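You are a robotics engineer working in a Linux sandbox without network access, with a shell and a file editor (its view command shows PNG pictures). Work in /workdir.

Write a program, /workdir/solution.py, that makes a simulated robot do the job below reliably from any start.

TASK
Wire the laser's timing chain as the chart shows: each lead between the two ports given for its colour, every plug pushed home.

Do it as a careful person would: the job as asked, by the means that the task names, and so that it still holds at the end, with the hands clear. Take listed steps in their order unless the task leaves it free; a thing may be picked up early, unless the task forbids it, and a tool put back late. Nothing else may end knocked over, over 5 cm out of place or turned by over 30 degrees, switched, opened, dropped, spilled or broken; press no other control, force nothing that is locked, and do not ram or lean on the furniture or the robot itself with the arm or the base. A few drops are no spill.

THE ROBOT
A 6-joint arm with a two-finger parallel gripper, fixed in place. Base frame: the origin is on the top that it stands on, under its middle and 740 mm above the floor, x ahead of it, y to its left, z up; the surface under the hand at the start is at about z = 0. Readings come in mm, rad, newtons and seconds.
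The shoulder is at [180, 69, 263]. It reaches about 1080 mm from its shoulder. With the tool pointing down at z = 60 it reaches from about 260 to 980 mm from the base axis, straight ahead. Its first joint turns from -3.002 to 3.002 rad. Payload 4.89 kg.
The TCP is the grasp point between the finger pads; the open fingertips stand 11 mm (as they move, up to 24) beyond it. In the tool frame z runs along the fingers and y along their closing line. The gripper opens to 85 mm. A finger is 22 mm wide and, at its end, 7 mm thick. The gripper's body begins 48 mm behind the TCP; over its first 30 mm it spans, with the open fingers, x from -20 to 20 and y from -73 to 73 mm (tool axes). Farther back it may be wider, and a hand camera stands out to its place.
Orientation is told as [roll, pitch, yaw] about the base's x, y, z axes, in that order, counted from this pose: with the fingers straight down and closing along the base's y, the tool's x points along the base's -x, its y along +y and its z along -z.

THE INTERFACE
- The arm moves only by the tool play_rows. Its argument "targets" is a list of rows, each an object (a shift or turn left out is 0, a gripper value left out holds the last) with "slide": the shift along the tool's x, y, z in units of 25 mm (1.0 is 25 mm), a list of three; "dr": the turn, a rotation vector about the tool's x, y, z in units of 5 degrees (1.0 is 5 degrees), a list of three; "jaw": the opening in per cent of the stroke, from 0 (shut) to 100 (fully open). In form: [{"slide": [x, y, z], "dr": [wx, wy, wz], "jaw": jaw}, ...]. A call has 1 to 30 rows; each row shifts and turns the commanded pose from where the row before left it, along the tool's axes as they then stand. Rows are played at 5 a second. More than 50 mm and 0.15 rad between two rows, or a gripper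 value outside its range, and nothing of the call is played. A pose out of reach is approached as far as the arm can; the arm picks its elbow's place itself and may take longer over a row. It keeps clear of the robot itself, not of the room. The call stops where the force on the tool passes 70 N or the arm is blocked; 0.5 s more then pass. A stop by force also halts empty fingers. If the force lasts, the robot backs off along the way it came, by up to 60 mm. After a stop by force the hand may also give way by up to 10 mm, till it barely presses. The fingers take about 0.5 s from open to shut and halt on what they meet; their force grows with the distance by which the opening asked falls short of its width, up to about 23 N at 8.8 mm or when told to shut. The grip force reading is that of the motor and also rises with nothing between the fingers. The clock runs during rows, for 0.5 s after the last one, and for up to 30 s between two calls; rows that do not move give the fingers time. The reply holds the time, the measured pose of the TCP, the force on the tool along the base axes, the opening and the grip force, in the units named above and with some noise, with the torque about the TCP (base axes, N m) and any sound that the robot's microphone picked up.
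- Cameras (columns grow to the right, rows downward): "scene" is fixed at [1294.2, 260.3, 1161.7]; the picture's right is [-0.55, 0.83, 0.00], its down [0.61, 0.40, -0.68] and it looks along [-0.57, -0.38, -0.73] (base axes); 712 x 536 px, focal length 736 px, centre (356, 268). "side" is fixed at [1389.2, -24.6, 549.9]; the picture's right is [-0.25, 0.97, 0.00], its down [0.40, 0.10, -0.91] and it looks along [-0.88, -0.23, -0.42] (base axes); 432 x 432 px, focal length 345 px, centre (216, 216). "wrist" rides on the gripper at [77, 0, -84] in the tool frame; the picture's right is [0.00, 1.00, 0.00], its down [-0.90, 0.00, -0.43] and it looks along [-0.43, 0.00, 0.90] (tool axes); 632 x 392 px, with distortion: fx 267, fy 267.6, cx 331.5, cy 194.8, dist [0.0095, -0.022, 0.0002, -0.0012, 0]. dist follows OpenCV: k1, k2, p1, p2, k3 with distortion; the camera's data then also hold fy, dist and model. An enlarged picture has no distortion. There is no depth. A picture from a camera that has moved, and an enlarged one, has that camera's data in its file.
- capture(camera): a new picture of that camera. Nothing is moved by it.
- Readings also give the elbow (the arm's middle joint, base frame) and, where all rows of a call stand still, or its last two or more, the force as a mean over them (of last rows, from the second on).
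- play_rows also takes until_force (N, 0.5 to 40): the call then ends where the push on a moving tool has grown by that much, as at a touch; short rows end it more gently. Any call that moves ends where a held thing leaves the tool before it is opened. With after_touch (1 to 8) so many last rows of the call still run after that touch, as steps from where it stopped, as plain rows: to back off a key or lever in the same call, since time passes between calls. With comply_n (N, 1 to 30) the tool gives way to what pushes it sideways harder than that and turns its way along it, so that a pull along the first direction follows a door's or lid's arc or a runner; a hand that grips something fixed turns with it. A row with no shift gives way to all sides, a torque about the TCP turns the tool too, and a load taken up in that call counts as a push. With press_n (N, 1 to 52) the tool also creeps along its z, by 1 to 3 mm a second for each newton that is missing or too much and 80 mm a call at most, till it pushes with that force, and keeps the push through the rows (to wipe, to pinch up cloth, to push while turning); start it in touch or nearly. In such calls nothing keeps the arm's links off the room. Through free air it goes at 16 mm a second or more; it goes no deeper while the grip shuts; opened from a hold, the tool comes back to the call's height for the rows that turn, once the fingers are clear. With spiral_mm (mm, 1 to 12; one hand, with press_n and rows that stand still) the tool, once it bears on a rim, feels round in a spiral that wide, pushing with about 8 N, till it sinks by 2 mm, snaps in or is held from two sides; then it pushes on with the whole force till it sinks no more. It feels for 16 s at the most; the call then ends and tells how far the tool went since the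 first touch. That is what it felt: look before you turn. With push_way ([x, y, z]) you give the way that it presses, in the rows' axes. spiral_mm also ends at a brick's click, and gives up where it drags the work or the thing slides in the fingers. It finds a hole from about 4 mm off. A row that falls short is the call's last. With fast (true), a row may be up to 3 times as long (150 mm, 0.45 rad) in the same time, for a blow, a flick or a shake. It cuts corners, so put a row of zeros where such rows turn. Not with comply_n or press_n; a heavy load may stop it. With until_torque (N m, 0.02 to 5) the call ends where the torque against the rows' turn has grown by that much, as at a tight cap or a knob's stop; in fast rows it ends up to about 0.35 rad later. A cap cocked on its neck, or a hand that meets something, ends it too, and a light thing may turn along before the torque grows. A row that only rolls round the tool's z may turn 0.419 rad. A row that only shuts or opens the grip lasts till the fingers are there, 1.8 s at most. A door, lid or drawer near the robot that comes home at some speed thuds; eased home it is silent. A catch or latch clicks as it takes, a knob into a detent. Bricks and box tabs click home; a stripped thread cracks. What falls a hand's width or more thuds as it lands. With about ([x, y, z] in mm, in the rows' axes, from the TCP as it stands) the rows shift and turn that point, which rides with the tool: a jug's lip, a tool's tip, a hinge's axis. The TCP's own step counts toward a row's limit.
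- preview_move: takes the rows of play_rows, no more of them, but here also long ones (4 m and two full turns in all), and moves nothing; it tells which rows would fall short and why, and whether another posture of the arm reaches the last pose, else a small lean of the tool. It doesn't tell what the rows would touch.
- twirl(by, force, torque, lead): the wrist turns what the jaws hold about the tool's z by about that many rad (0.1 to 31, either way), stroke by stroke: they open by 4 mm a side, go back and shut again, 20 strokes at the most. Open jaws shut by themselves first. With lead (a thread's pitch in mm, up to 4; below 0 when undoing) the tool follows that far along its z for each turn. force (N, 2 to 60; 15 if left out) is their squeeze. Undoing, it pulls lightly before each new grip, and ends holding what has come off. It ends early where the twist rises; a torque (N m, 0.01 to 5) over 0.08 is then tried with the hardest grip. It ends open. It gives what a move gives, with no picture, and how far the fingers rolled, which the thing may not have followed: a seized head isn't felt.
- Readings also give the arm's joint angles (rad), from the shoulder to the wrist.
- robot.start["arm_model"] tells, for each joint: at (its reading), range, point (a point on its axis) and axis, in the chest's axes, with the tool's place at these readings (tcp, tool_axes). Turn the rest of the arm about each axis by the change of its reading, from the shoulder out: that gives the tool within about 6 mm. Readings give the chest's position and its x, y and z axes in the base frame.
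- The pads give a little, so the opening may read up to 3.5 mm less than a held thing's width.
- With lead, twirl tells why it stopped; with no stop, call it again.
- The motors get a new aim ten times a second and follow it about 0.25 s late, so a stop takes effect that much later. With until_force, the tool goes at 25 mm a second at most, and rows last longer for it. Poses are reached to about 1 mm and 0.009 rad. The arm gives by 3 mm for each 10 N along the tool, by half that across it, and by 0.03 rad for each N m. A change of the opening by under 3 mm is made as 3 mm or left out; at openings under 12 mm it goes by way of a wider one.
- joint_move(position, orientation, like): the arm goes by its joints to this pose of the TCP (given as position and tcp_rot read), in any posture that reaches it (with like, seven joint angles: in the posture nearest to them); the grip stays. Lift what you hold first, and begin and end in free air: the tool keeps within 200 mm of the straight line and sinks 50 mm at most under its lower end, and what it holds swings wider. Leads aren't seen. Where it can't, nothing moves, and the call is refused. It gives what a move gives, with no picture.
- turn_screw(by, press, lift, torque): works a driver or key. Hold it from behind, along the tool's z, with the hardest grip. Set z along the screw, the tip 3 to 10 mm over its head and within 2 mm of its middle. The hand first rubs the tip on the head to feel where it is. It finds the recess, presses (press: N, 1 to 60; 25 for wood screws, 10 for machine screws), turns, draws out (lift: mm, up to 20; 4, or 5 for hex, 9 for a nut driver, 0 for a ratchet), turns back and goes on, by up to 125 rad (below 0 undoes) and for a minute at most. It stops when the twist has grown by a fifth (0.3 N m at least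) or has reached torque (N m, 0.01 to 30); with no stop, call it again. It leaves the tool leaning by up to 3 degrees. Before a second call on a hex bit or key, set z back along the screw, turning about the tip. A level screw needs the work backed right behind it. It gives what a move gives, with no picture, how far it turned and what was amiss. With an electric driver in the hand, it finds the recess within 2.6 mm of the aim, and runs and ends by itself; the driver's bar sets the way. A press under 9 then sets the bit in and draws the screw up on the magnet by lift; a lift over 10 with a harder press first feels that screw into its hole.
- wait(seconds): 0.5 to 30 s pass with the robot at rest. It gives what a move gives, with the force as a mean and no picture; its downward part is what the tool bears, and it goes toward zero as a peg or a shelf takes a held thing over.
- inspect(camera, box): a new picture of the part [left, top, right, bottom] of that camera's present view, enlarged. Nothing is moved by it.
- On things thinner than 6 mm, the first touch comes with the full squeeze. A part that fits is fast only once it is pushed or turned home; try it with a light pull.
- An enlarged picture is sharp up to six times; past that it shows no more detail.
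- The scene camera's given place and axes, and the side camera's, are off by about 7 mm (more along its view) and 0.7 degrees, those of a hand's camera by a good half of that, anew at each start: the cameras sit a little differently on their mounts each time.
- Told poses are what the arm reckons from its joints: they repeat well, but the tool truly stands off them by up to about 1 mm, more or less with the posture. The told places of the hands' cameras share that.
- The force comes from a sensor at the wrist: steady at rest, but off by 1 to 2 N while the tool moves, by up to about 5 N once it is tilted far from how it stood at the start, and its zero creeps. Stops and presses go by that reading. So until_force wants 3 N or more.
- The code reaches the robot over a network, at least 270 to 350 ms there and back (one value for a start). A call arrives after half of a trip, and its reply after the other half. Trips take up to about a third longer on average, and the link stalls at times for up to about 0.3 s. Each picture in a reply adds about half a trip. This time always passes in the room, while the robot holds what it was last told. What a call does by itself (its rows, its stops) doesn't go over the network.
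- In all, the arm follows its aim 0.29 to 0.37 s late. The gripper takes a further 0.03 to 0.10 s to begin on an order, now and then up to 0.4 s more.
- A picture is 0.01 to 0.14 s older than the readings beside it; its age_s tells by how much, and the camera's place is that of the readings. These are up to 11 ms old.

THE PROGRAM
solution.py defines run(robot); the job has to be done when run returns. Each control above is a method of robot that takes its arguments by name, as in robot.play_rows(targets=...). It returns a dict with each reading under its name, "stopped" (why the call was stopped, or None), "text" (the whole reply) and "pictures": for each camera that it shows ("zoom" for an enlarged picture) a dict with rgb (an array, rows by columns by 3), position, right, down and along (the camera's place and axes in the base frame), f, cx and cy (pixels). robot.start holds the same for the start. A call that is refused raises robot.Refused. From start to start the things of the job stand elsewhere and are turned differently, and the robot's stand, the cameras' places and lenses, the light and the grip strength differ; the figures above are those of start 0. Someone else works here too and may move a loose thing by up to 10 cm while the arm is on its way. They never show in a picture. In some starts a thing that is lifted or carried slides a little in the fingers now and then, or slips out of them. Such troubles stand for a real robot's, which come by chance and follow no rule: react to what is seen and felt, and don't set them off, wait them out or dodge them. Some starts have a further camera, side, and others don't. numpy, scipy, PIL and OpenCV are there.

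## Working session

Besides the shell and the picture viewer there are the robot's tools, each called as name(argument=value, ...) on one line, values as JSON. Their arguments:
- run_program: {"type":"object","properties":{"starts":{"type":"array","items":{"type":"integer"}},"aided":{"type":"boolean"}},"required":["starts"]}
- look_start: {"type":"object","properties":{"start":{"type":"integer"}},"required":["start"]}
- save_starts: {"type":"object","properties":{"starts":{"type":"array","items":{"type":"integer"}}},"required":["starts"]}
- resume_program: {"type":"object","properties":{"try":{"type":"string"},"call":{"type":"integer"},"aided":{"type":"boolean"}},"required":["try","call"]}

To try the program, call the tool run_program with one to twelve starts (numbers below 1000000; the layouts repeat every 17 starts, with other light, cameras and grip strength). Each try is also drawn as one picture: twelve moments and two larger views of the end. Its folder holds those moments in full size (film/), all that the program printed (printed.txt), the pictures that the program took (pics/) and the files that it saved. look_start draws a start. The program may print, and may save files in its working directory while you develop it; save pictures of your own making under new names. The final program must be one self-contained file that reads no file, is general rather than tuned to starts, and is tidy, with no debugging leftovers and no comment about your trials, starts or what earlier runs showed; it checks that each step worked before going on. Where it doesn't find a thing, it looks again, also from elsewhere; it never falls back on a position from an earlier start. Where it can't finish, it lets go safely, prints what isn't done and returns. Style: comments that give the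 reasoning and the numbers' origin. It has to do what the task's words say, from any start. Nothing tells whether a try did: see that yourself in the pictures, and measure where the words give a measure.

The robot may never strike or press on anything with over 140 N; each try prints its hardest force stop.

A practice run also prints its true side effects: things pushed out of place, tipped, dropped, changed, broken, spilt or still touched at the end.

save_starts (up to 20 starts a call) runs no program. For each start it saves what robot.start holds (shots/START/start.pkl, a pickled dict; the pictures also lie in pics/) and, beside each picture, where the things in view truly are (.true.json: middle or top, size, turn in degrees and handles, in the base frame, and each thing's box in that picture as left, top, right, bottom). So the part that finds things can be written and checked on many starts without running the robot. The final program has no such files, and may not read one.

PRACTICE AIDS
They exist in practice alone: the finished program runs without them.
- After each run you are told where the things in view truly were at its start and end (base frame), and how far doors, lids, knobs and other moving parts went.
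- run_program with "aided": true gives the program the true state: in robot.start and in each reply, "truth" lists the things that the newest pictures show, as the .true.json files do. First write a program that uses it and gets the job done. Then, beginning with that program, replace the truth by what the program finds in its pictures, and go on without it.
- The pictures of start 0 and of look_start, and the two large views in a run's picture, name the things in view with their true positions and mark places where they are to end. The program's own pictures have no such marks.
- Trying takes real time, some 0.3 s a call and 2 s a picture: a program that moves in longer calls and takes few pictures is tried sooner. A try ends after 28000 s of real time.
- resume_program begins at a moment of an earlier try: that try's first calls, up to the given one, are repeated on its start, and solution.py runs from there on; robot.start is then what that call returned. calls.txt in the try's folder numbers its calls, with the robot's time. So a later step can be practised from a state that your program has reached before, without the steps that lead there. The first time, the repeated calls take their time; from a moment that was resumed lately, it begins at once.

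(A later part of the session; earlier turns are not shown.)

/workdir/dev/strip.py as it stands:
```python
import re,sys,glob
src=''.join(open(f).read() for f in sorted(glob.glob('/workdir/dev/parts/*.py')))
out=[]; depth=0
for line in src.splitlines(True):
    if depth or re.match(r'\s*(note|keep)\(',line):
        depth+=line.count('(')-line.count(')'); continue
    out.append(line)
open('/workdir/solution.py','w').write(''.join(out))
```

```bash
cd /workdir/dev; cat build.sh; ls parts old; ./build.sh final; wc ../solution.py; awk 'length>128' ../solution.py | head; grep -n "note(\|keep(" ../solution.py | head
```

```text
#!/bin/bash
# usage: build.sh [experiment.py|final]
cd /workdir/dev
if [ "$1" = final ]; then python3 strip.py; else cat parts/*.py $1 harness.py > ../solution.py; fi
cat parts/*.py > sol.py
python3 -m py_compile ../solution.py && wc -l ../solution.py
old:
final_v32.py
final_v33.py
parts_v2
parts_v3
parts_v31
parts_v32
parts_v32b
parts_v33
parts_v34

parts:
10_head.py
20_view.py
30_ports.py
40_arm.py
50_plugs.py
60_survey.py
70_job.py
1961 ../solution.py
  1961  13443 107254 ../solution.py
```

```bash
cd /workdir; sed -n 1,520p solution.py
```

```text
"""Wire the laser's timing chain.

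Lengths are in mm, angles in rad and forces in N, in the robot's base frame unless said otherwise.
"""
import itertools
import math
from dataclasses import dataclass, replace
from functools import cache, cached_property

import cv2
import numpy as np
from scipy.optimize import least_squares
from scipy.spatial.transform import Rotation

deg = math.radians
UP = np.array([0.0, 0.0, 1.0])

# The chart: each lead's colour and its two ports.
CHART = {
    "red": ("A", "LAMP"),
    "yellow": ("B", "Q-SWITCH"),
    "green": ("C", "GATE"),
    "blue": ("D", "TRIG"),
    "white": ("E", "CH 2"),
    "orange": ("MONITOR", "CH 1"),
}

# The instruments, measured on rectified pictures of their panels. In an instrument's own frame u runs along
# the panel (to the left as one faces it) from its middle, n out of the panel, and z up from the bench.
# name: (middle in the row's frame, width, height, ports' u, knobs' u and z)
INSTRUMENTS = {
    "laser driver": (250.0, 210.0, 128.0, {"LAMP": 30.0, "Q-SWITCH": -30.0}, [(-75.0, 100.0)]),
    "delay generator": (0.0, 250.0, 104.0, {"A": 90.0, "B": 45.0, "C": 0.0, "D": -45.0, "E": -90.0}, [(-100.0, 83.0)]),
    "gate unit": (-205.0, 130.0, 104.0, {"GATE": 30.0, "MONITOR": -30.0}, []),
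    "oscilloscope": (-395.0, 220.0, 144.0, {"CH 1": 60.0, "CH 2": 5.0, "TRIG": -50.0},
                     [(u, z) for u in (-55.0, -83.0) for z in (87.0, 113.0)]),
}
INSTRUMENT_DEPTH = 200.0
KNOB_RADIUS, KNOB_LENGTH = 7.0, 10.0
PORT_HEIGHT, HOLE_RADIUS, RING_RADIUS = 40.0, 3.25, 7.45

# A plug, measured on enlarged pictures, from its tip backward: pin, metal collar, coloured barrel, boot.
PIN_END, COLLAR_END, BARREL_END, BOOT_END = 9.0, 17.0, 41.0, 52.0
PIN_RADIUS, PLUG_RADIUS, BOOT_RADII, CABLE_RADIUS = 2.5, 6.5, (4.4, 3.2), 2.0

STROKE = 85.0
FINGER_END = 24.0  # the nearly shut fingertips stand this far beyond the TCP
FINGER_HALF_WIDTH, FINGER_THICKNESS = 11.0, 6.5
OPEN = 19.0  # the opening for taking a plug: 3 mm of play a side, and little room needed beside it


def unit(v):
    return v / np.linalg.norm(v, axis=-1, keepdims=True)


def level(heading):
    """The level direction with this heading."""
    return np.array([math.cos(heading), math.sin(heading), 0.0])


def wrap(angle):
    return (angle + math.pi) % math.tau - math.pi


def dot(a, b):
    return np.einsum("...i,...i", a, b)


def from_box(points, middle, half):
    """Each point's distance from a box (below 0 inside)."""
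    x, y, z = np.moveaxis(np.abs(points - middle) - half, -1, 0)
    deepest = np.maximum(np.maximum(x, y), z)
    return np.where(deepest < 0, deepest, np.sqrt(np.maximum(x, 0) ** 2 + np.maximum(y, 0) ** 2 + np.maximum(z, 0) ** 2))


def from_line(points, start, end):
    """Each point's distance from the line between two points."""
    points, line = points - start, np.subtract(end, start)
    return np.linalg.norm(points - np.clip(dot(points, line) / dot(line, line), 0, 1)[..., None] * line, axis=-1)


@dataclass
class Frame:
    """A place and turn on the bench, with local coordinates (u, n, z)."""
    x: float
    y: float
    turn: float

    @property
    def axes(self):
        return np.array([level(self.turn), level(self.turn + math.pi / 2), UP])

    def to_base(self, local):
        return np.asarray(local, float) @ self.axes + [self.x, self.y, 0.0]

    def to_local(self, points):
        return (np.asarray(points, float) - [self.x, self.y, 0.0]) @ self.axes.T

    def shifted(self, u):
        return Frame(*self.to_base([u, 0.0, 0.0])[:2], self.turn)

    @property
    def inward(self):
        """The heading that points into a panel of this frame."""
        return self.turn - math.pi / 2


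# ----------------------------------------------------------------------------------------------- pictures

class View:
    """A picture with its camera. `error` corrects the told camera: a turn and a shift in its own axes."""

    def __init__(self, picture, error=np.zeros(6)):
        self.rgb = picture["rgb"]
        left, _, right = np.linalg.svd([picture["right"], picture["down"], picture["along"]])
        self.told_axes, self.told_place = left @ right, np.array(picture["position"], float)
        self.focal = np.array([picture["f"], picture.get("fy", picture["f"])], float)
        self.centre = np.array([picture["cx"], picture["cy"]], float)
        self.dist = picture.get("dist")
        self.correct(error)

    def correct(self, error):
        self.axes = Rotation.from_rotvec(error[:3]).as_matrix() @ self.told_axes
        self.place = self.told_place + error[3:] @ self.told_axes

    def _distort(self, xy):
        if self.dist is None:
            return xy
        k1, k2, p1, p2, k3 = self.dist
        x, y = xy[..., 0], xy[..., 1]
        r2 = np.minimum(x * x + y * y, 2.6)  # the polynomial folds back beyond the picture's corners
        gain = 1 + r2 * (k1 + r2 * (k2 + r2 * k3))
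        return np.stack([x * gain + 2 * p1 * x * y + p2 * (r2 + 2 * x * x),
                         y * gain + p1 * (r2 + 2 * y * y) + 2 * p2 * x * y], -1)

    def project(self, points):
        local = (np.asarray(points, float) - self.place) @ self.axes.T
        return self._distort(local[..., :2] / np.maximum(local[..., 2:], 1e-3)) * self.focal + self.centre

    def ray(self, pixels):
        xy = seen = (np.asarray(pixels, float) - self.centre) / self.focal
        for _ in range(0 if self.dist is None else 20):
            xy = xy + seen - self._distort(xy)
        return unit(np.concatenate([xy, np.ones_like(xy[..., :1])], -1) @ self.axes)

    def at_height(self, pixels, z):
        """Where the rays through these pixels meet the level z."""
        ray = self.ray(pixels)
        return self.place + ray * (z - self.place[2]) / ray[..., 2:]

    def scale(self, point):
        """Pixels per mm at this point."""
        return self.focal[0] / max((point - self.place) @ self.axes[2], 1.0)

    def shows(self, pixels, margin=0):
        height, width = self.rgb.shape[:2]
        return ((pixels >= margin) & (pixels <= np.array([width, height]) - 1 - margin)).all(-1)


def sample(image, pixels):
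    """The image's values at pixels of any array shape, interpolated."""
    flat = np.clip(pixels, -10, 5000).astype(np.float32).reshape(-1, 2)
    count = len(flat)
    flat = np.resize(flat, (-(-count // 1024), 1024, 2))  # remap takes maps of limited side length only
    values = cv2.remap(image, flat, None, cv2.INTER_LINEAR, borderMode=cv2.BORDER_REPLICATE)
    return values.reshape(-1, *image.shape[2:])[:count].reshape(pixels.shape[:-1] + image.shape[2:])


def blur(image, sigma):
    return cv2.GaussianBlur(image.astype(np.float32), (0, 0), sigma)


def peaks(score, least, radius):
    """(row, column) of the local maxima of at least that score, the best first."""
    top = cv2.dilate(score, np.ones((2 * radius + 1,) * 2, np.uint8))
    found = np.argwhere((score >= top) & (score >= least))
    return found[np.argsort(-score[tuple(found.T)])]


def grid(*axes):
    return np.stack(np.meshgrid(*axes, indexing="ij"), -1).reshape(-1, len(axes))


# ---------------------------------------------------------------------------------- instruments and ports

# The row of instruments as coarse patches of colour: (u's, n's, z's, RGB) in the frame of the delay generator.
ROW_PATCHES = [
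    (range(190, 330, 45), [-40, -100], [128], (90, 90, 95)),      # laser driver: top, front
    (range(190, 330, 45), [10], [60], (38, 40, 45)),
    (range(-105, 106, 35), [-15, -50], [104], (215, 215, 205)),   # delay generator: top, front
    (range(-105, 106, 35), [0], [25, 60], (165, 165, 152)),
    (range(-255, -150, 25), [-15, -50], [104], (120, 155, 130)),  # gate unit: top, front
    (range(-255, -150, 25), [0], [25, 60], (70, 100, 82)),
    (range(-480, -300, 35), [-15, -50], [144], (150, 160, 178)),  # oscilloscope: top, front, screen
    (range(-480, -300, 35), [0], [25], (135, 142, 155)),
    (range(-410, -300, 35), [0], [104], (30, 33, 38)),
    (range(-450, 130, 50), [40, 150], [0], (110, 115, 120)),      # the bench before them
]


def tones(rgb):
    """Lightness, greenness and warmth in logarithms: exposure and colour cast only add constants to them."""
    red, green, blue = np.moveaxis(np.log(np.asarray(rgb, np.float32) + 8), -1, 0)
    return np.stack([(red + green + blue) / 3, green - (red + blue) / 2, red - blue], -1)


def guess_row(view):
    """The row's frame, to a few cm, from a fixed camera's picture, and how well it matches (1 at best)."""
    points = np.concatenate([grid(u, n, z) for u, n, z, _ in ROW_PATCHES]).astype(float)
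    wanted = tones([rgb for u, n, z, rgb in ROW_PATCHES for _ in grid(u, n, z)])
    wanted = unit((wanted - wanted.mean(0)).T).T
    image = tones(blur(view.rgb, 1.5))

    def match(frames):
        x, y, cos, sin = frames[:, :1], frames[:, 1:2], np.cos(frames[:, 2:]), np.sin(frames[:, 2:])
        u, n, z = points.T
        seen = sample(image, view.project(np.stack([x + cos * u - sin * n, y + sin * u + cos * n, 0 * x + z], -1)))
        seen -= seen.mean(1, keepdims=True)
        return ((seen * wanted).sum(1) / (np.linalg.norm(seen, axis=1) + 1e-3)).mean(1)

    # Try the gate unit's green top at each of the greenest places within the arm's reach, in every turn.
    places = grid(np.arange(-700, 1100, 20.0), np.arange(-1100, 1100, 20.0), [INSTRUMENTS["gate unit"][2]])
    pixels = view.project(places)
    green = np.where(view.shows(pixels), sample(blur(image[..., 1], 6.0), pixels), -1)
    places = places[np.argsort(-green)[:300]]
    tried = [np.column_stack([places[:, :2] - Frame(0, 0, turn).to_base([-205, -30, 0])[:2], np.full(300, turn)])
             for turn in np.radians(np.arange(-180, 180, 5))]
    best = np.concatenate(tried)[np.concatenate([match(frames) for frames in tried]).argmax()]
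    near = best + grid(np.arange(-30, 31, 5), np.arange(-30, 31, 5), np.radians(np.arange(-6, 7, 1.5)))
    score = match(near)
    return Frame(*near[np.argsort(-score)[:20]].mean(0)), score.max()


def find_rings(view, frame, u_range, z_range):
    """Pixels of what looks like a port on this part of a panel's plane, the best first, with their scores."""
    step = 0.5
    us, zs = np.arange(u_range[0] - 7, u_range[1] + 7.1, step), np.arange(z_range[0] - 7, z_range[1] + 7.1, step)
    pixels = view.project(frame.to_base(grid(us, [0.0], zs))).reshape(len(us), len(zs), 2)
    light = sample(np.log(blur(view.rgb.mean(2), 0.7) + 10), pixels)
    radius = np.hypot(*np.mgrid[-14:15, -14:15]) * step
    inside = (radius <= 6.6).astype(np.float32)  # what lies outside the ring differs from panel to panel
    wanted = blur(radius > HOLE_RADIUS, 1.5)
    wanted = (wanted - (wanted * inside).sum() / inside.sum()) * inside
    mean, square = (cv2.filter2D(v, -1, inside / inside.sum()) for v in (light, light * light))
    # The constant keeps faint mottling from scoring like a hole.
    spread = np.sqrt(np.maximum(square - mean * mean, 0) + 0.05 ** 2)
    score = cv2.filter2D(light, -1, wanted / np.linalg.norm(wanted)) / (spread * math.sqrt(inside.sum()))
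    score[~view.shows(pixels, 2)] = 0
    score, pixels = score[14:-14, 14:-14], pixels[14:-14, 14:-14]
    return [(pixels[i, j], score[i, j]) for i, j in peaks(score, 0.7, 8)]


def centre_ring(view, frame, pixel):
    """The exact pixel of a port's middle, from the edges of its hole and ring; None if they don't fit."""
    ray, normal = view.ray(pixel), frame.axes[1]
    middle = view.place - ray * frame.to_local(view.place)[1] / (ray @ normal)
    light = np.log(blur(view.rgb.mean(2), max(0.6, 0.15 * view.scale(middle))) + 10)
    angles = np.linspace(0, math.tau, 48, endpoint=False)
    spokes = np.outer(np.cos(angles), frame.axes[0]) + np.outer(np.sin(angles), UP)
    for reach in (1.5, 0.8):
        offsets = np.linspace(-reach, reach, 41)
        rows, misses = [], []
        for index, (radius, sign) in enumerate([(HOLE_RADIUS, 1), (RING_RADIUS, -1)]):
            profile = sample(light, view.project(middle + spokes[:, None] * (radius + offsets)[:, None]))
            slope = sign * np.gradient(profile, offsets, axis=1)
            best = slope.argmax(1)
            clear = (best > 0) & (best < 40) & (slope.max(1) > 0.08)
            # Unknowns: the middle's shift, and each edge's radius, which blur changes a little.
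            rows.append(np.column_stack([np.cos(angles), np.sin(angles), np.tile(np.eye(2)[index], (48, 1))])[clear])
            misses.append(offsets[best][clear])
        rows, misses = np.concatenate(rows), np.concatenate(misses)
        if len(rows) < 36:
            return None
        fit = least_squares(lambda x: np.append(rows @ x - misses, x[2:]), np.zeros(4), loss="cauchy", f_scale=0.15)
        middle = middle + fit.x[0] * frame.axes[0] + fit.x[1] * UP
    return view.project(middle) if (np.abs(fit.fun[:-2]) < 0.3).sum() >= 36 else None


class Bench:
    """The instruments: where their ports are, and what room they leave to the arm."""

    def __init__(self, row):
        self.frames = {name: row.shifted(spec[0]) for name, spec in INSTRUMENTS.items()}
        self.owner = {port: name for name, spec in INSTRUMENTS.items() for port in spec[3]}
        self.port_height = PORT_HEIGHT
        self.filled = set()  # the ports that have their plugs

    @property
    def row(self):
        return self.frames["delay generator"]

    def panel(self, port):
        return self.frames[self.owner[port]]

    def port(self, port):
        return self.panel(port).to_base([INSTRUMENTS[self.owner[port]][3][port], 0.0, self.port_height])

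    def see_port(self, view, port, within):
        """The pixel of that port, sought so many mm around where it should be, or None."""
        panel = self.panel(port)
        u, _, z = panel.to_local(self.port(port))
        for pixel, _ in find_rings(view, panel, (u - within, u + within), (z - within, z + within))[:2]:
            pixel = centre_ring(view, panel, pixel)
            if pixel is not None:
                return pixel
        return None

    def sight_ports(self, view, name, within):
        """The pixels of this instrument's free ports that the picture shows."""
        pixels = {port: self.see_port(view, port, within) for port in INSTRUMENTS[name][3]
                  if port not in self.filled and view.shows(view.project(self.port(port)), 25)}
        return {port: pixel for port, pixel in pixels.items() if pixel is not None}

    def follow(self, view, name):
        """Shift an instrument that a push has slid to where this picture, if steep enough, shows its free ports."""
        shifts = [view.at_height(pixel, self.port_height) - self.port(port)
                  for port, pixel in self.sight_ports(view, name, 7).items() if view.ray(pixel)[2] < -0.5]
        shift = np.mean(shifts or [np.zeros(3)], axis=0)
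        if np.linalg.norm(shift) > 1.6:  # less than that may be the error of the arm's told pose
            self.frames[name].x += shift[0]
            self.frames[name].y += shift[1]

    def find_ports(self, view, name, stretch):
        """Place an instrument by its pattern of ports in a wide picture, which may be stretched by so much.

        Returns the ports' sightings as (view, port, pixel); none unless all of its ports are there.
        """
        frame, ports = self.frames[name], INSTRUMENTS[name][3]
        us = np.array(list(ports.values()))
        rings = find_rings(view, frame, (-200, 200), (-50, 100))[:40]
        spots = np.array([view.at_height(pixel, self.port_height) for pixel, _ in rings])
        best, best_score = [], 0.0
        for a, b in itertools.permutations(spots, 2):
            turn = math.atan2(a[1] - b[1], a[0] - b[0])
            found = Frame(*((a + b) / 2 - level(turn) * (us[0] + us[-1]) / 2)[:2], turn)
            u, n, _ = frame.to_local([found.x, found.y, 0])
            # An instrument may stand well out of line.
            if abs(math.dist(a, b) / np.ptp(us) - 1) > stretch or abs(wrap(turn - frame.turn)) > deg(35) \
                    or max(abs(u), abs(n)) > 110:
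                continue
            miss = np.linalg.norm((a + np.outer(us[0] - us, b - a) / np.ptp(us))[:, None] - spots, axis=2)
            matched = [rings[index] for index in miss.argmin(1)]
            # Among equally good patterns, take the one nearest to where the instrument was thought to be.
            score = sum(score for _, score in matched) - math.hypot(u, n) / 1000
            if miss.min(1).max() < 4 and score > best_score:
                best, best_score = [(view, port, pixel) for port, (pixel, _) in zip(ports, matched)], score
                self.frames[name] = found
        return best

    def adjust(self, sightings):
        """Fit the instruments' frames and the hand camera's error to (view, port, pixel) sightings.

        Returns that error and each sighting's miss in mm.
        """
        views = list({id(view): view for view, _, _ in sightings}.values())
        # Each instrument is counted from the row's frame, so one that isn't seen yet moves with the row.
        others = [name for name in self.frames if self.frames[name] is not self.row]
        start = np.concatenate([np.zeros(10), [PORT_HEIGHT, self.row.x, self.row.y, self.row.turn]] + [
            [*self.row.to_local([f.x, f.y, 0])[:2], f.turn - self.row.turn] for f in map(self.frames.get, others)])
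        # The camera's error is told as about 0.4 degrees and 4 mm, and more along its view. The tool stands about 1 mm
        # off its told poses, as from a small error in each joint's zero; left out, that would be blamed on the camera.
        spread = np.concatenate([[deg(0.4)] * 3, [4.0, 4.0, 10.0], [deg(0.2)] * 4, [0.5, 20.0, 20.0, deg(5)]]
                                + [[15.0, 15.0, deg(5)]] * 3)

        def misses(x):
            for view in views:
                view.correct(x[:6] + x[6:10] @ view.sway)
            self.port_height, row = x[10], Frame(*x[11:14])
            self.frames["delay generator"] = row
            for name, (u, n, turn) in zip(others, x[14:].reshape(-1, 3)):
                self.frames[name] = Frame(*row.to_base([u, n, 0])[:2], row.turn + turn)
            ports = {port: self.port(port) for port in self.owner}
            return np.array([(view.project(ports[port]) - pixel) / view.scale(ports[port])
                             for view, port, pixel in sightings])

        def fit():
            x = least_squares(lambda x: np.append(misses(x).ravel() / 0.3, (x - start) / spread), start,
                              x_scale=spread, loss="soft_l1", f_scale=2.0).x
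            return x[:6], np.linalg.norm(misses(x), axis=1)

        error, missed = fit()
        # The arm goes by its told poses, so the ports are placed once more by these alone.
        start[:6], spread[:10] = error, 1e-6
        fit()
        return error, missed

    def distance(self, points, enough=200.0):
        """Each point's distance from the instruments, their knobs and plugs, and the chart, or `enough` if more."""
        shape, points = np.shape(points)[:-1], np.reshape(points, (-1, 3))
        # The chart's lower edge is 85 mm behind the panels and 165 mm up; it leans back by over 30 degrees.
        _, n, z = self.row.to_local(points).T
        least = np.minimum(np.maximum(n + 80, (n + 80) * math.cos(deg(30)) + (z - 165) * math.sin(deg(30))), enough)
        for name, (_, width, height, ports, knobs) in INSTRUMENTS.items():
            boxes = [([0, -INSTRUMENT_DEPTH / 2, 0], [width / 2, INSTRUMENT_DEPTH / 2, height])]
            boxes += [([u, 0, z], [KNOB_RADIUS, KNOB_LENGTH, KNOB_RADIUS]) for u, z in knobs]
            boxes += [([ports[port], 0, PORT_HEIGHT], [PLUG_RADIUS, BOOT_END - PIN_END, PLUG_RADIUS])
                      for port in self.filled & ports.keys()]
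            local = self.frames[name].to_local(points)
            near = (np.abs(local[:, 0]) < width / 2 + enough) & (local[:, 1] < BOOT_END + enough) & (z < height + enough)
            for box in boxes if near.any() else ():
                least[near] = np.minimum(least[near], from_box(local[near], *box))
        return least.reshape(shape)


# ------------------------------------------------------------------------------------------------ the arm

TOOL_DOWN = np.diag([-1.0, 1.0, -1.0])
UPPER_ARM, FOREARM = 425.0, 392.0  # as the arm's model tells them, like the wrist's offsets in `Links`

# The robot stops its parts short of one another. The least distances that it allows between their centre lines were
# fitted to previews of moves, to about 3 mm: from the upper arm, the forearm, the column, the mast and the foot plate.
KEPT_APART = {
    "forearm": (None, None, 148, 80, 63),
    "first wrist": (None, None, 120, 100, 75),
    "second wrist": (144, None, None, 100, None),
    "hand": (120, 107, 110, 90, 57),
    "knuckles": (70, 69, 80, 60, 30),
    "camera": (70, 40, 80, 60, 31),
    "fingers": (None, None, None, None, 12),
}
MAST = np.array([-98.0, -168.0, 0.0])
PLATE = ([0.0, -37.5, 78.0], [141.0, 167.5, 18.0])  # its middle and half its size
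# Shifts and turns that are tried on a pose to get it clear of something; none is downward, where the leads lie.
NUDGES = np.random.default_rng(0).normal(size=(60, 6)) * [30, 30, 25, 0.25, 0.15, 0.1]
NUDGES[:, 2] = np.abs(NUDGES[:, 2])
HUBS = ((-130, 150, 130), (0, 170, 130), (150, 170, 130))  # places (u, n, z) before the row where the hand has room to turn


@dataclass(frozen=True)
class Pose:
    """A pose of the TCP. The camera is at the hand's back, and `heading` is the level way to its front.

    `tilt` swings the fingers forward from straight down; `roll` then turns the hand about the heading.
    """
    place: np.ndarray
    heading: float
    tilt: float = 0.0
    roll: float = 0.0

    @staticmethod
    def of(place, axes):
        heading, roll, pitch = Rotation.from_matrix(axes @ TOOL_DOWN).as_euler("ZXY")
        return Pose(np.array(place, float), heading, -pitch, roll)

    @cached_property
    def axes(self):
        """The tool's axes as columns."""
        return tool_axes([self])[0]

    def to_base(self, tool_points):
        return self.place + np.asarray(tool_points) @ self.axes.T

    def to_tool(self, points):
        return (np.asarray(points) - self.place) @ self.axes

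    def moved(self, shift, heading=0.0, tilt=0.0, roll=0.0):
        return Pose(self.place + shift, self.heading + heading, self.tilt + tilt, self.roll + roll)

    def putting(self, tool_point, at):
        """The same attitude, placed so that this point of the tool comes to lie there."""
        return replace(self, place=at - self.axes @ tool_point)

    def turn_to(self, other):
        return math.hypot(other.heading - self.heading, other.tilt - self.tilt) + abs(other.roll - self.roll)

    def apart(self, other):
        """A distance between poses, in which a turn counts by how far it takes the camera."""
        return math.dist(self.place, other.place) + 100 * self.turn_to(other)

    def toward(self, other, share):
        return self.moved((other.place - self.place) * share, (other.heading - self.heading) * share,
                          (other.tilt - self.tilt) * share, (other.roll - self.roll) * share)


def tool_axes(poses):
    return Rotation.from_euler("ZXY", [(pose.heading, pose.roll, -pose.tilt) for pose in poses]).as_matrix() @ TOOL_DOWN


def steps_along(start, way, step, turn):
    """Poses along the way, at most so far and so much turned from one another."""
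    steps = []
    for a, b in zip([start] + way, way):
        count = max(1, math.ceil(math.dist(a.place, b.place) / step), math.ceil(a.turn_to(b) / turn))
        steps += [a.toward(b, (i + 1) / count) for i in range(count)]
    return steps


def rows_for(start, steps):
    return [{"slide": (a.to_tool(b.place) / 25).tolist(),
             "dr": (Rotation.from_matrix(a.axes.T @ b.axes).as_rotvec() / deg(5)).tolist()}
            for a, b in zip([start] + steps, steps)]


def box_points(xs, ys, zs):
    """Points about 6 mm apart on the surface of a box."""
    points = grid(*(np.linspace(a, b, 2 + int(abs(b - a) / 6)) for a, b in (xs, ys, zs)))
    return points[((points == points.min(0)) | (points == points.max(0))).any(1)]


@cache
def hand_points(opening):
    """The hand's outline in the tool frame, for openings up to 45 mm, measured on pictures and by light touches."""
    y = opening / 2
    finger = np.concatenate([
        box_points((-11, 11), (y, y + FINGER_THICKNESS), (-13, FINGER_END)),  # pad
        box_points((-7, 7), (y + FINGER_THICKNESS, y + 13), (-13, 17)),       # its back
        box_points((-15, 15), (y, y + 18), (-38, -13)),                       # lower knuckle
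        box_points((-20, 20), (0, y + 14), (-88, -38)),                       # inner link
        box_points((-14, 14), (y + 18, y + 35), (-45, -19)),                  # outer link, in three steps
        box_points((-14, 14), (y + 18, 56 + y / 3), (-80, -45)),
        box_points((-14, 14), (56, 65 + y / 3), (-80, -71)),
    ])
    angle, z = grid(np.linspace(0, math.tau, 32), np.linspace(-200, -100, 11)).T
    return np.concatenate([finger, finger * [1, -1, 1],
                           np.column_stack([40 * np.cos(angle), 40 * np.sin(angle), z]),  # body
                           box_points((-52.3, -32), (-18, 18), (-123, -83)),              # box at the front
                           box_points((64, 98), (-15, 15), (-118, -82))])                 # camera


class Links:
```

```bash
cd /workdir; sed -n 520,960p solution.py
```

```text
class Links:
    """Where the arm's joints are, with the elbow up, in each of these poses."""

    def __init__(self, arm, poses):
        self.places, self.axes = np.array([pose.place for pose in poses]), tool_axes(poses)
        along, closing = self.axes[..., 2], self.axes[..., 1]
        self.wrist = self.places - along * arm.tool_length  # where the last two axes cross
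        x, y, _ = (self.wrist - arm.pivot).T
        self.swing = np.arctan2(y, x) - np.arcsin(np.minimum(134 / np.maximum(np.hypot(x, y), 1), 1))
        self.side = np.column_stack([-np.sin(self.swing), np.cos(self.swing), 0 * x])  # the shoulder's axis
        inward = unit(np.cross(self.side, along))
        zero = np.cross(along, inward)
        self.twist = np.arctan2(dot(np.cross(zero, closing), along), dot(zero, closing))  # the last joint's angle
        self.fifth = self.wrist + 100 * inward
        self.fourth = self.fifth - 127 * self.side
        self.shoulder = arm.pivot + 7 * self.side
        self.span = np.linalg.norm(self.fourth - self.shoulder, axis=1)
        lift = np.arccos(np.clip((UPPER_ARM ** 2 + self.span ** 2 - FOREARM ** 2) / (2 * UPPER_ARM * self.span), -1, 1))
        out = unit(self.fourth - self.shoulder)
        self.elbow = self.shoulder + UPPER_ARM * (np.cos(lift) * out.T + np.sin(lift) * np.cross(out, self.side).T).T

    def to_base(self, tool_points):
        """An array of poses by points by coordinates."""
        return self.places[:, None] + np.asarray(tool_points, float) @ self.axes.transpose(0, 2, 1)


def between(start, end, count):
    return np.linspace(start, end, count, axis=1)


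class Arm:
    """Moves the arm by poses, and takes the hand camera's pictures."""

    def __init__(self, robot):
        self.robot = robot
        self.reading = robot.start
        model = robot.start["arm_model"]
        points, axes = np.array(model["point"]), np.array(model["axis"])
        self.pivot = points[0] + robot.start["chest position"]
        self.tool_length = math.dist(points[5] + axes[5] * ((points[6] - points[5]) @ axes[5]), model["tcp"])
        self.twist_limit = model["range"][6][1] - deg(2)
        self.wide = View(robot.start["pictures"]["wrist"])
        self.camera_place = self.now.to_tool(self.wide.told_place)
        self.camera_axes = self.wide.told_axes @ self.now.axes
        self.camera_error = np.zeros(6)
        self.bench = None
        self.held = None  # the plug between the fingers, in the tool frame

    @property
    def now(self):
        axes = Rotation.from_euler("xyz", self.reading["tcp_rot"]).as_matrix() @ TOOL_DOWN
        return self.unwound([Pose.of(self.reading["position"], axes)])[0]

    @property
    def force(self):
        return np.array(self.reading.get("mean force", self.reading["ft_force"]), float)

    @property
    def width(self):
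        return self.reading["grip_width"]

    def unwound(self, poses):
        """The poses with their headings counted so that going evenly between them keeps the last joint in range."""
        links = Links(self, poses)
        return [replace(pose, heading=heading + wrap(pose.heading - heading))
                for pose, heading in zip(poses, links.swing - links.twist)]

    # ---- what is in the way

    def clearance(self, poses, opening=OPEN, enough=20.0, load=None):
        """How far the hand, the wrist and a plug `load` stay from everything but loose leads, in each pose."""
        links, hand = Links(self, poses), hand_points(round(opening))
        if load is not None:
            hand = np.concatenate([hand, load.at(np.array([0.0, BOOT_END]))])
        points = links.to_base(hand)
        # The wrist's housings, as balls of 55 mm radius.
        balls = np.concatenate([between(links.wrist, links.fifth, 3),
                                between(links.fifth, links.fourth - 13 * links.side, 3)], 1)
        return np.min([self.bench.distance(points, enough).min(1),
                       points[:, hand[:, 2] < -13, 2].min(1),  # only the pads may come near the bench top
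                       np.minimum(self.bench.distance(balls, enough + 55), balls[..., 2]).min(1) - 55], 0)

    def leeway(self, poses):
        """How far the arm stays from where it would meet itself or a joint's end, in each pose."""
        links = Links(self, poses)
        elbow, fourth = links.elbow - 21 * links.side, links.fourth - 21 * links.side
        parts = {"forearm": between(elbow, fourth, 12),
                 "first wrist": between(links.fourth - 10 * links.side, links.fifth - 5 * links.side, 5),
                 "second wrist": between(links.fifth + 0.09 * (links.wrist - links.fifth), links.wrist, 4),
                 "hand": links.to_base(grid([0], [0], np.linspace(-20, 137, 5) - self.tool_length)),
                 "knuckles": links.to_base(grid([0], [-46, 0, 46], [-46, -86])),
                 "camera": links.to_base([[77, 0, -100]]),
                 "fingers": links.to_base(grid([0], [-20, 20], [10]))}
        bodies = [(from_line, (links.shoulder + 130 * links.side)[:, None], (links.elbow + 130 * links.side)[:, None]),
                  (from_line, elbow[:, None], fourth[:, None]),
                  (from_line, self.pivot * [1, 1, 0], self.pivot - 12 * UP),
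                  (from_line, MAST, MAST + 1500 * UP),
                  (from_box, *PLATE)]
        gaps = [distance(parts[name], *body).min(1) - least for name, leasts in KEPT_APART.items()
                for (distance, *body), least in zip(bodies, leasts) if least]
        return np.min(gaps + [UPPER_ARM + FOREARM - 15 - links.span, 150 * (self.twist_limit - np.abs(links.twist))], 0)

    def is_clear(self, poses, clearance, leeway=0.0, opening=OPEN):
        return self.leeway(poses).min() >= leeway and self.clearance(poses, opening, clearance + 1).min() >= clearance

    def reaches(self, way):
        """Whether the arm can follow this way. Where that is a near thing, the robot is asked."""
        start, way = self.now, self.unwound(way)
        if self.leeway(steps_along(start, way, 15.0, 0.1)).min() > 12:
            return True
        for coarse in (1, 1.5, 2.5, 5, 10):  # a preview takes 30 rows at most
            steps = steps_along(start, way, 40 * coarse, 0.2 * coarse)
            if len(steps) <= 30:
                break
        try:
            return not self.robot.preview_move(targets=rows_for(start, steps)).get("would fall short")
        except self.robot.Refused:
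            return False

    def route(self, start, goal, caution=5.0):
        """A way between two poses that keeps 12 mm off things and `caution` off the arm's limits; or None."""
        start, goal = self.unwound([start, goal])
        opening = min(max(self.width, OPEN), 45)

        def room(poses):
            return np.minimum(self.clearance(poses, opening, load=self.held), self.leeway(poses) + 12 - caution)

        # Either end may be in a tight place; from there the margin has to grow by and by.
        ends = list(zip((start, goal), room([start, goal]) - 1.5))

        def spare(poses):
            return room(poses) - [min(12, *(at_end + 0.05 * pose.apart(end) for end, at_end in ends)) for pose in poses]

        def mend(a, b, depth):
            """Go straight, or else round the worst place of the straight way."""
            steps = steps_along(a, [b], 12.0, 0.08)
            spares = spare(steps)
            if spares.min() >= 0:
                return [b]
            for spread in (0.5, 1.2, 3)[:3 * depth]:
                trials = self.unwound([steps[spares.argmin()].moved(nudge[:3], *nudge[3:]) for nudge in spread * NUDGES])
                trials = list(itertools.compress(trials, spare(trials) >= 5 * spread))
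                via = min(trials, key=lambda pose: a.apart(pose) + pose.apart(b), default=None)
                first = via and mend(a, via, depth - 1)
                second = first and mend(via, b, depth - 1)
                if second:
                    return first + second
            return None

        def by_hubs():
            """Ways that do the turning over the open bench."""
            hubs = [replace(start.toward(goal, share), place=self.bench.row.to_base(place), roll=0.0)
                    for place in HUBS for share in (0.5, 1, 0)]
            for hub in sorted(self.unwound(hubs), key=lambda hub: start.apart(hub) + hub.apart(goal))[:6]:
                first = mend(start, hub, 2)
                second = first and mend(hub, goal, 2)
                yield second and first + second

        return mend(start, goal, 3) or next(filter(None, by_hubs()), None)

    def way_to(self, goal, via=(), then=()):
        """A way by the poses `via` to the goal, from where the arm can go on by `then`; or None."""
        via = list(via)
        for caution in (5.0, 12.0):
            way = self.route(via[-1] if via else self.now, goal, caution)
            if not way:
                break
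            if self.reaches(via + way + list(then)):
                return via + way
        return None

    # ---- moving

    def _play(self, steps, jaw=None, **options):
        start = self.now
        while steps:
            part, steps = steps[:30], steps[30:]
            rows = rows_for(start, part)
            if jaw is not None:
                rows[0]["jaw"] = 100 * jaw / STROKE
            self.reading = self.robot.play_rows(targets=rows, **options)
            if self.reading["stopped"] or "short" in self.reading["text"]:
                return False
            start = part[-1]
        return True

    def move(self, way, step=45.0, **options):
        """Go through these poses, `step` mm a row; True if nothing stopped the arm."""
        # The arm lags by 0.3 s and would cut the corners, so it stands still for a row at each.
        way = [pose for pose in self.unwound(way) for _ in range(2)][:-1]
        return self._play(steps_along(self.now, way, step, 0.14), **options)

    def feel_along(self, way, limit):
        """Go through these poses unless something holds the hand back by `limit`; True if it got to the end."""
        steps = steps_along(self.now, self.unwound(way), 20.0, 0.14)
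        while True:
            start, width = self.now, self.width
            if self._play(steps, until_force=limit):
                return True
            # The sensor's zero wanders as the hand tilts. Such a stop doesn't come again at once, a real one does.
            now = self.now
            if not self.reading["stopped"] or start.apart(now) < 12 or self.width < width - 2:
                return False
            nearest = int(np.argmin([now.apart(pose) for pose in steps]))
            steps = steps_along(now, steps[min(nearest + 1, len(steps) - 1):], 25.0, 0.145)

    def grip(self, opening):
        self.reading = self.robot.play_rows(targets=[{"jaw": 100 * opening / STROKE}])

    def rest(self):
        """Stand still for a moment; the force then read is a mean."""
        self.reading = self.robot.wait(seconds=0.5)

    def travel(self, goals, clearance=15.0, **how):
        """Go to the first of these poses that is clear and in reach; True if the arm got there."""
        for goal in goals:
            way = self.way_to(goal) if self.is_clear([goal], clearance, 3) else None
            if way:
                return self.move(way, **how)
        return False

    # ---- looking

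    def viewpoint(self, target, heading, elevation, distance, drop=0.0):
        """The pose that looks at the target along this heading, so steeply down and from so far.

        The target then lies by `drop` off the picture's middle, away from the fingers.
        """
        steepness = math.atan2(self.camera_axes[2, 2], -self.camera_axes[2, 0])
        sight = level(heading) * math.cos(elevation) - UP * math.sin(elevation)
        return Pose(target, heading, steepness - elevation + drop).putting(self.camera_place, target - sight * distance)

    def viewpoints(self, target, heading, elevation, distance, drop=0.0):
        """That viewpoint, and then others less and less like it, for where it is out of reach."""
        changes = grid([0, -15, 15, -30, -45, -60], [0, 7, -7, -14], [0, 30, 70], [0, -10, 10])
        for aside, steeper, farther, lower in changes[np.argsort(np.abs(changes) @ [1 / 15, 1 / 7, 1 / 30, 1 / 10])]:
            yield self.viewpoint(target, heading + deg(aside), elevation + deg(steeper), distance + farther, drop + deg(lower))

    def look(self, points=None):
        """A picture of the hand camera, enlarged to these points if any are given, with the TCP's pose as `pose`."""
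        box = None
        if points is not None:
            now = self.now
            self.wide.told_axes, self.wide.told_place = self.camera_axes @ now.axes.T, now.to_base(self.camera_place)
            self.wide.correct(self.camera_error)
            pixels, size = self.wide.project(np.reshape(points, (-1, 3))), np.array(self.wide.rgb.shape[1::-1])
            pixels = np.clip(pixels, 0, size)
            # Keep the picture's own proportions; enlarging more than six times shows nothing more.
            half = size * min(max((np.ptp(pixels, axis=0) / size).max(), 1 / 6), 1) / 2
            middle = np.clip((pixels.min(0) + pixels.max(0)) / 2, half, size - half)
            if half[0] < 0.4 * size[0]:
                box = [round(v) for v in (*(middle - half), *(middle + half))]
        if box:
            picture = self.robot.inspect(camera="wrist", box=box)["pictures"]["zoom"]
        else:
            picture = self.robot.capture(camera="wrist")["pictures"]["wrist"]
        view = View(picture, self.camera_error)
        axes = view.told_axes.T @ self.camera_axes
        view.pose = Pose.of(view.told_place - axes @ self.camera_place, axes)
        view.sway = self.sway(view)
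        return view

    def sway(self, view):
        """What an error in each joint's angle, from the second to the fifth, adds to the camera's error in this view."""
        links = Links(self, [view.pose])
        points = np.concatenate([links.shoulder, links.elbow, links.fourth, links.fifth])
        axes = np.concatenate([links.side] * 3 + [unit(links.wrist - links.fifth)])
        return np.hstack([-axes @ view.told_axes.T, np.cross(axes, view.place - points) @ view.told_axes.T])


# -------------------------------------------------------------------------------------------------- plugs

# The leads' hues against the grey bench, as angles in the plane of `chroma`. They scatter by 5 degrees.
HUES = {"red": deg(2), "orange": deg(29), "yellow": deg(56), "green": deg(135), "blue": deg(-141)}


def chroma(rgb):
    """Colour without lightness, as complex numbers. It is made of logarithms, so a cast only adds a constant."""
    red, green, blue = np.moveaxis(np.log(np.asarray(rgb, np.float32) + 12), -1, 0)
    return red - (green + blue) / 2 + 0.866j * (green - blue)


def ink(rgb, colour, cast):
    """How strongly each pixel has a lead's colour: about 0.5 to 1 on it. For white it is the lightness."""
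    tint = chroma(rgb) - cast
    if colour == "white":
        return (np.log(rgb.mean(-1) + 12) - 1.5 * np.maximum(np.abs(tint) - 0.12, 0)).astype(np.float32)
    tint = tint * np.exp(-1j * HUES[colour])
    tolerance = deg(30 if colour in ("green", "blue") else 14)  # red, orange and yellow are 27 degrees apart
    return (np.abs(tint) * np.exp(-(np.angle(tint) / tolerance) ** 4)).astype(np.float32)


@dataclass(eq=False)
class Plug:
    colour: str
    tip: np.ndarray
    axis: np.ndarray  # from the cable toward the tip
    score: float = 0.0
    view: View = None   # the picture from above that it was found in,
    cable: tuple = ()   # its cable as traced there,
    under: tuple = ()   # and the colours of the leads that lie on that

    def at(self, back):
        """The point of its axis so far behind the tip."""
        return self.tip - np.multiply.outer(back, self.axis)

    @property
    def is_seen(self):
        return np.any(self.score)

    @property
    def middle(self):
        return self.at((COLLAR_END + BARREL_END) / 2)

    @property
    def heading(self):
        return math.atan2(self.axis[1], self.axis[0])

    @property
    def pitch(self):
        return math.asin(self.axis[2])

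    def in_tool(self, pose):
        return replace(self, tip=pose.to_tool(self.tip), axis=self.axis @ pose.axes)

    def in_base(self, pose):
        return replace(self, tip=pose.to_base(self.tip), axis=pose.axes @ self.axis)


def find_plugs(view, bench, cast):
    """The plugs that lie on the bench in a picture from above, to about 2 mm."""
    height, width = view.rgb.shape[:2]
    spots = view.at_height(grid(np.linspace(0, width, 9), np.linspace(0, height, 9)), PLUG_RADIUS)
    spots = bench.row.to_local(spots[np.linalg.norm(spots - view.place, axis=1) < 2.2 * view.place[2]])
    us, ns = (np.arange(low, high, 1.5) for low, high in zip(spots.min(0)[:2], spots.max(0)[:2]))
    places = bench.row.to_base(grid(us, ns, [PLUG_RADIUS])).reshape(len(us), len(ns), 3)
    pixels = view.project(places)
    rgb = sample(blur(view.rgb, max(0.5, 0.5 * view.scale(places.mean((0, 1))))), pixels)
    images = {}
    for colour in CHART:
        image = ink(rgb, colour, cast)
        if colour == "white":
            ground = cv2.medianBlur(rgb.mean(2).astype(np.uint8), 25)
            image = np.maximum(image - np.log(ground + np.float32(12)), 0)
        image[~view.shows(pixels, 2)] = 0
        strength = cv2.dilate(blur(image, 1.3), np.ones((9, 9), np.uint8))
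        images[colour] = np.minimum(image / np.maximum(strength, 0.2 if colour == "white" else 0.4), 1)
    # Where another lead shows, this one may lie under it.
    hidden = 0.6 * np.minimum(sum(images.values()), 1)
    # A plug from above, as points (behind the barrel's middle, aside) that have its colour or haven't.
    along = np.linspace(-10, 10, 7)
    parts = [grid(along, [-4.5, 4.5]), grid(np.linspace(14, 35, 8), [-1, 1]),  # barrel, boot and cable
             grid(along, [-9.5, 9.5]), grid([18, 22, 26], [-6.5, 6.5]),        # beside them
             grid([-33, -36, -39], [-1, 1]), grid([-15, -18], [-5, 5])]        # before the pin, collar
    weights = np.concatenate([np.full(len(part), weight / len(part))
                              for part, weight in zip(parts, (0.75, 0.25, -0.4, -0.3, -0.15, -0.2))])
    back, aside = np.concatenate(parts).T / 1.5
    found = []
    for colour, image in images.items():
        layers = np.dstack([np.maximum(image, hidden), image])
        # A barrel is the only part of a lead that is wide enough to stay strong under this blur.
        for cell in peaks(blur(image, 2.7), 0.5, 4)[:12]:
            if bench.distance(places[tuple(cell)]) < 3:
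                continue
            best = np.array([*cell, 0.0])
            for trials in (grid(np.arange(-6, 7, 1.5), np.arange(-6, 7, 1.5), np.radians(np.arange(0, 360, 12))),
                           grid(np.arange(-1.5, 1.6, 0.5), np.arange(-1.5, 1.6, 0.5), np.radians(np.arange(-9, 10, 3)))):
                row, column, turn = (best + trials).T[..., None]
                values = sample(layers, np.stack([column - back * np.sin(turn) + aside * np.cos(turn),
                                                  row - back * np.cos(turn) - aside * np.sin(turn)], -1))
                score = np.where(weights > 0, values[..., 0], values[..., 1]) @ weights
                best = best + trials[score.argmax()]
            axis = level(bench.row.turn + best[2])
            middle = bench.row.to_base([us[0] + 1.5 * best[0], ns[0] + 1.5 * best[1], PLUG_RADIUS])
            plug = Plug(colour, middle + axis * (COLLAR_END + BARREL_END) / 2, axis, float(score.max()), view)
            if plug.score > 0.6 and view.shows(view.project(plug.at([0, BOOT_END])), 4).all():
                found.append(plug)
    return distinct(found)


def distinct(plugs):
    """The best of each group of findings that are too near together to be different plugs."""
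    kept = []
    for plug in sorted(plugs, key=lambda plug: -plug.score):
        if all(math.dist(plug.middle[:2], other.middle[:2]) > 11 for other in kept):
            kept.append(plug)
    return kept


def mark_leads(view, cast, wired):
    """Masks for a picture from above: each lead, "any" of them, the "wired" ones, and what is as "thick" as a plug."""
    rgb = blur(view.rgb, 1.0)
    light, tint = rgb.mean(2), np.abs(chroma(rgb) - cast)
    ground = cv2.medianBlur(light.astype(np.uint8), 41)
    leads = ((tint > 0.3) | (light + 12 > 1.3 * (ground + 12.0))).astype(np.uint8)
    size = 2 * round(4 * view.focal[0] / view.place[2]) + 1  # 8 mm on the bench
    masks = {colour: ink(rgb, colour, cast) > 0.4 for colour in HUES} | {"white": leads & (tint < 0.2), "any": leads}
    masks["wired"] = np.any([masks[colour] for colour in wired] + [0 * leads], 0)
    masks["thick"] = cv2.morphologyEx(leads, cv2.MORPH_OPEN, cv2.getStructuringElement(cv2.MORPH_ELLIPSE, (size, size)))
    return {name: mask.astype(np.uint8) for name, mask in masks.items()}


def trace_cable(plug, view, cast, length=220.0, step=10.0):
    """Points and forward directions of the cable behind a plug, as far as this picture from above shows it."""
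    image = blur(ink(blur(view.rgb, 0.7), plug.colour, cast), 0.8)
    # A cable is what stands out from its surroundings as a thin line.
    image = np.minimum(cv2.morphologyEx(image, cv2.MORPH_TOPHAT, np.ones((15, 15), np.uint8)), 0.4)
    place, heading, trace = plug.at(BOOT_END), plug.heading + math.pi, []
    # Look three steps ahead along arcs, so that the trace goes straight on where cables cross.
    arcs = grid(np.radians(np.arange(-16, 17, 2)), np.arange(-0.02, 0.021, 0.005))
    ahead = np.arange(1, 3 * step + 1)
    while len(trace) * step < length:
        headings = heading + arcs[:, :1] + arcs[:, 1:] * ahead
        points = place + np.cumsum(np.stack([np.cos(headings), np.sin(headings), 0 * headings], -1), axis=1)
        pixels = view.project(points)
        score = (sample(image, pixels) * view.shows(pixels, 2)).mean(1) - 0.1 * np.abs(arcs[:, 0])
        best = score.argmax()
        if score[best] < 0.13:
            break
        place, heading = points[best, int(step) - 1], headings[best, int(step) - 1]
        trace.append((place, -level(heading)))
    return trace


def lying_across(plug, line):
    """The colours of the leads that hide a part of this line along a plug or its cable, in the plug's picture."""
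    points = np.concatenate([np.linspace(a, b, round(math.dist(a, b))) for a, b in zip(line, line[1:])])
    pixels = plug.view.project(points)
    return {colour for colour in CHART if colour != plug.colour and sample(plug.view.leads[colour], pixels).sum() >= 3}


def plug_edges():
    """A plug's edges as rows (part, behind the tip, radius, angle round from the camera's side, way, in ink).

    The colour, or else the lightness, falls off across an edge: way 0 is sideways, 1 toward the tip, -1 back.
    """
    sides, arc = [-math.pi / 2, math.pi / 2], np.radians(np.linspace(-60, 60, 13))
    boot = grid(np.linspace(44, 51, 6), sides)
    return np.concatenate([
        grid([0], np.linspace(19, 39, 11), [PLUG_RADIUS], [-math.pi / 2], [0], [1]),   # the barrel's sides
        grid([1], np.linspace(19, 39, 11), [PLUG_RADIUS], [math.pi / 2], [0], [1]),
```

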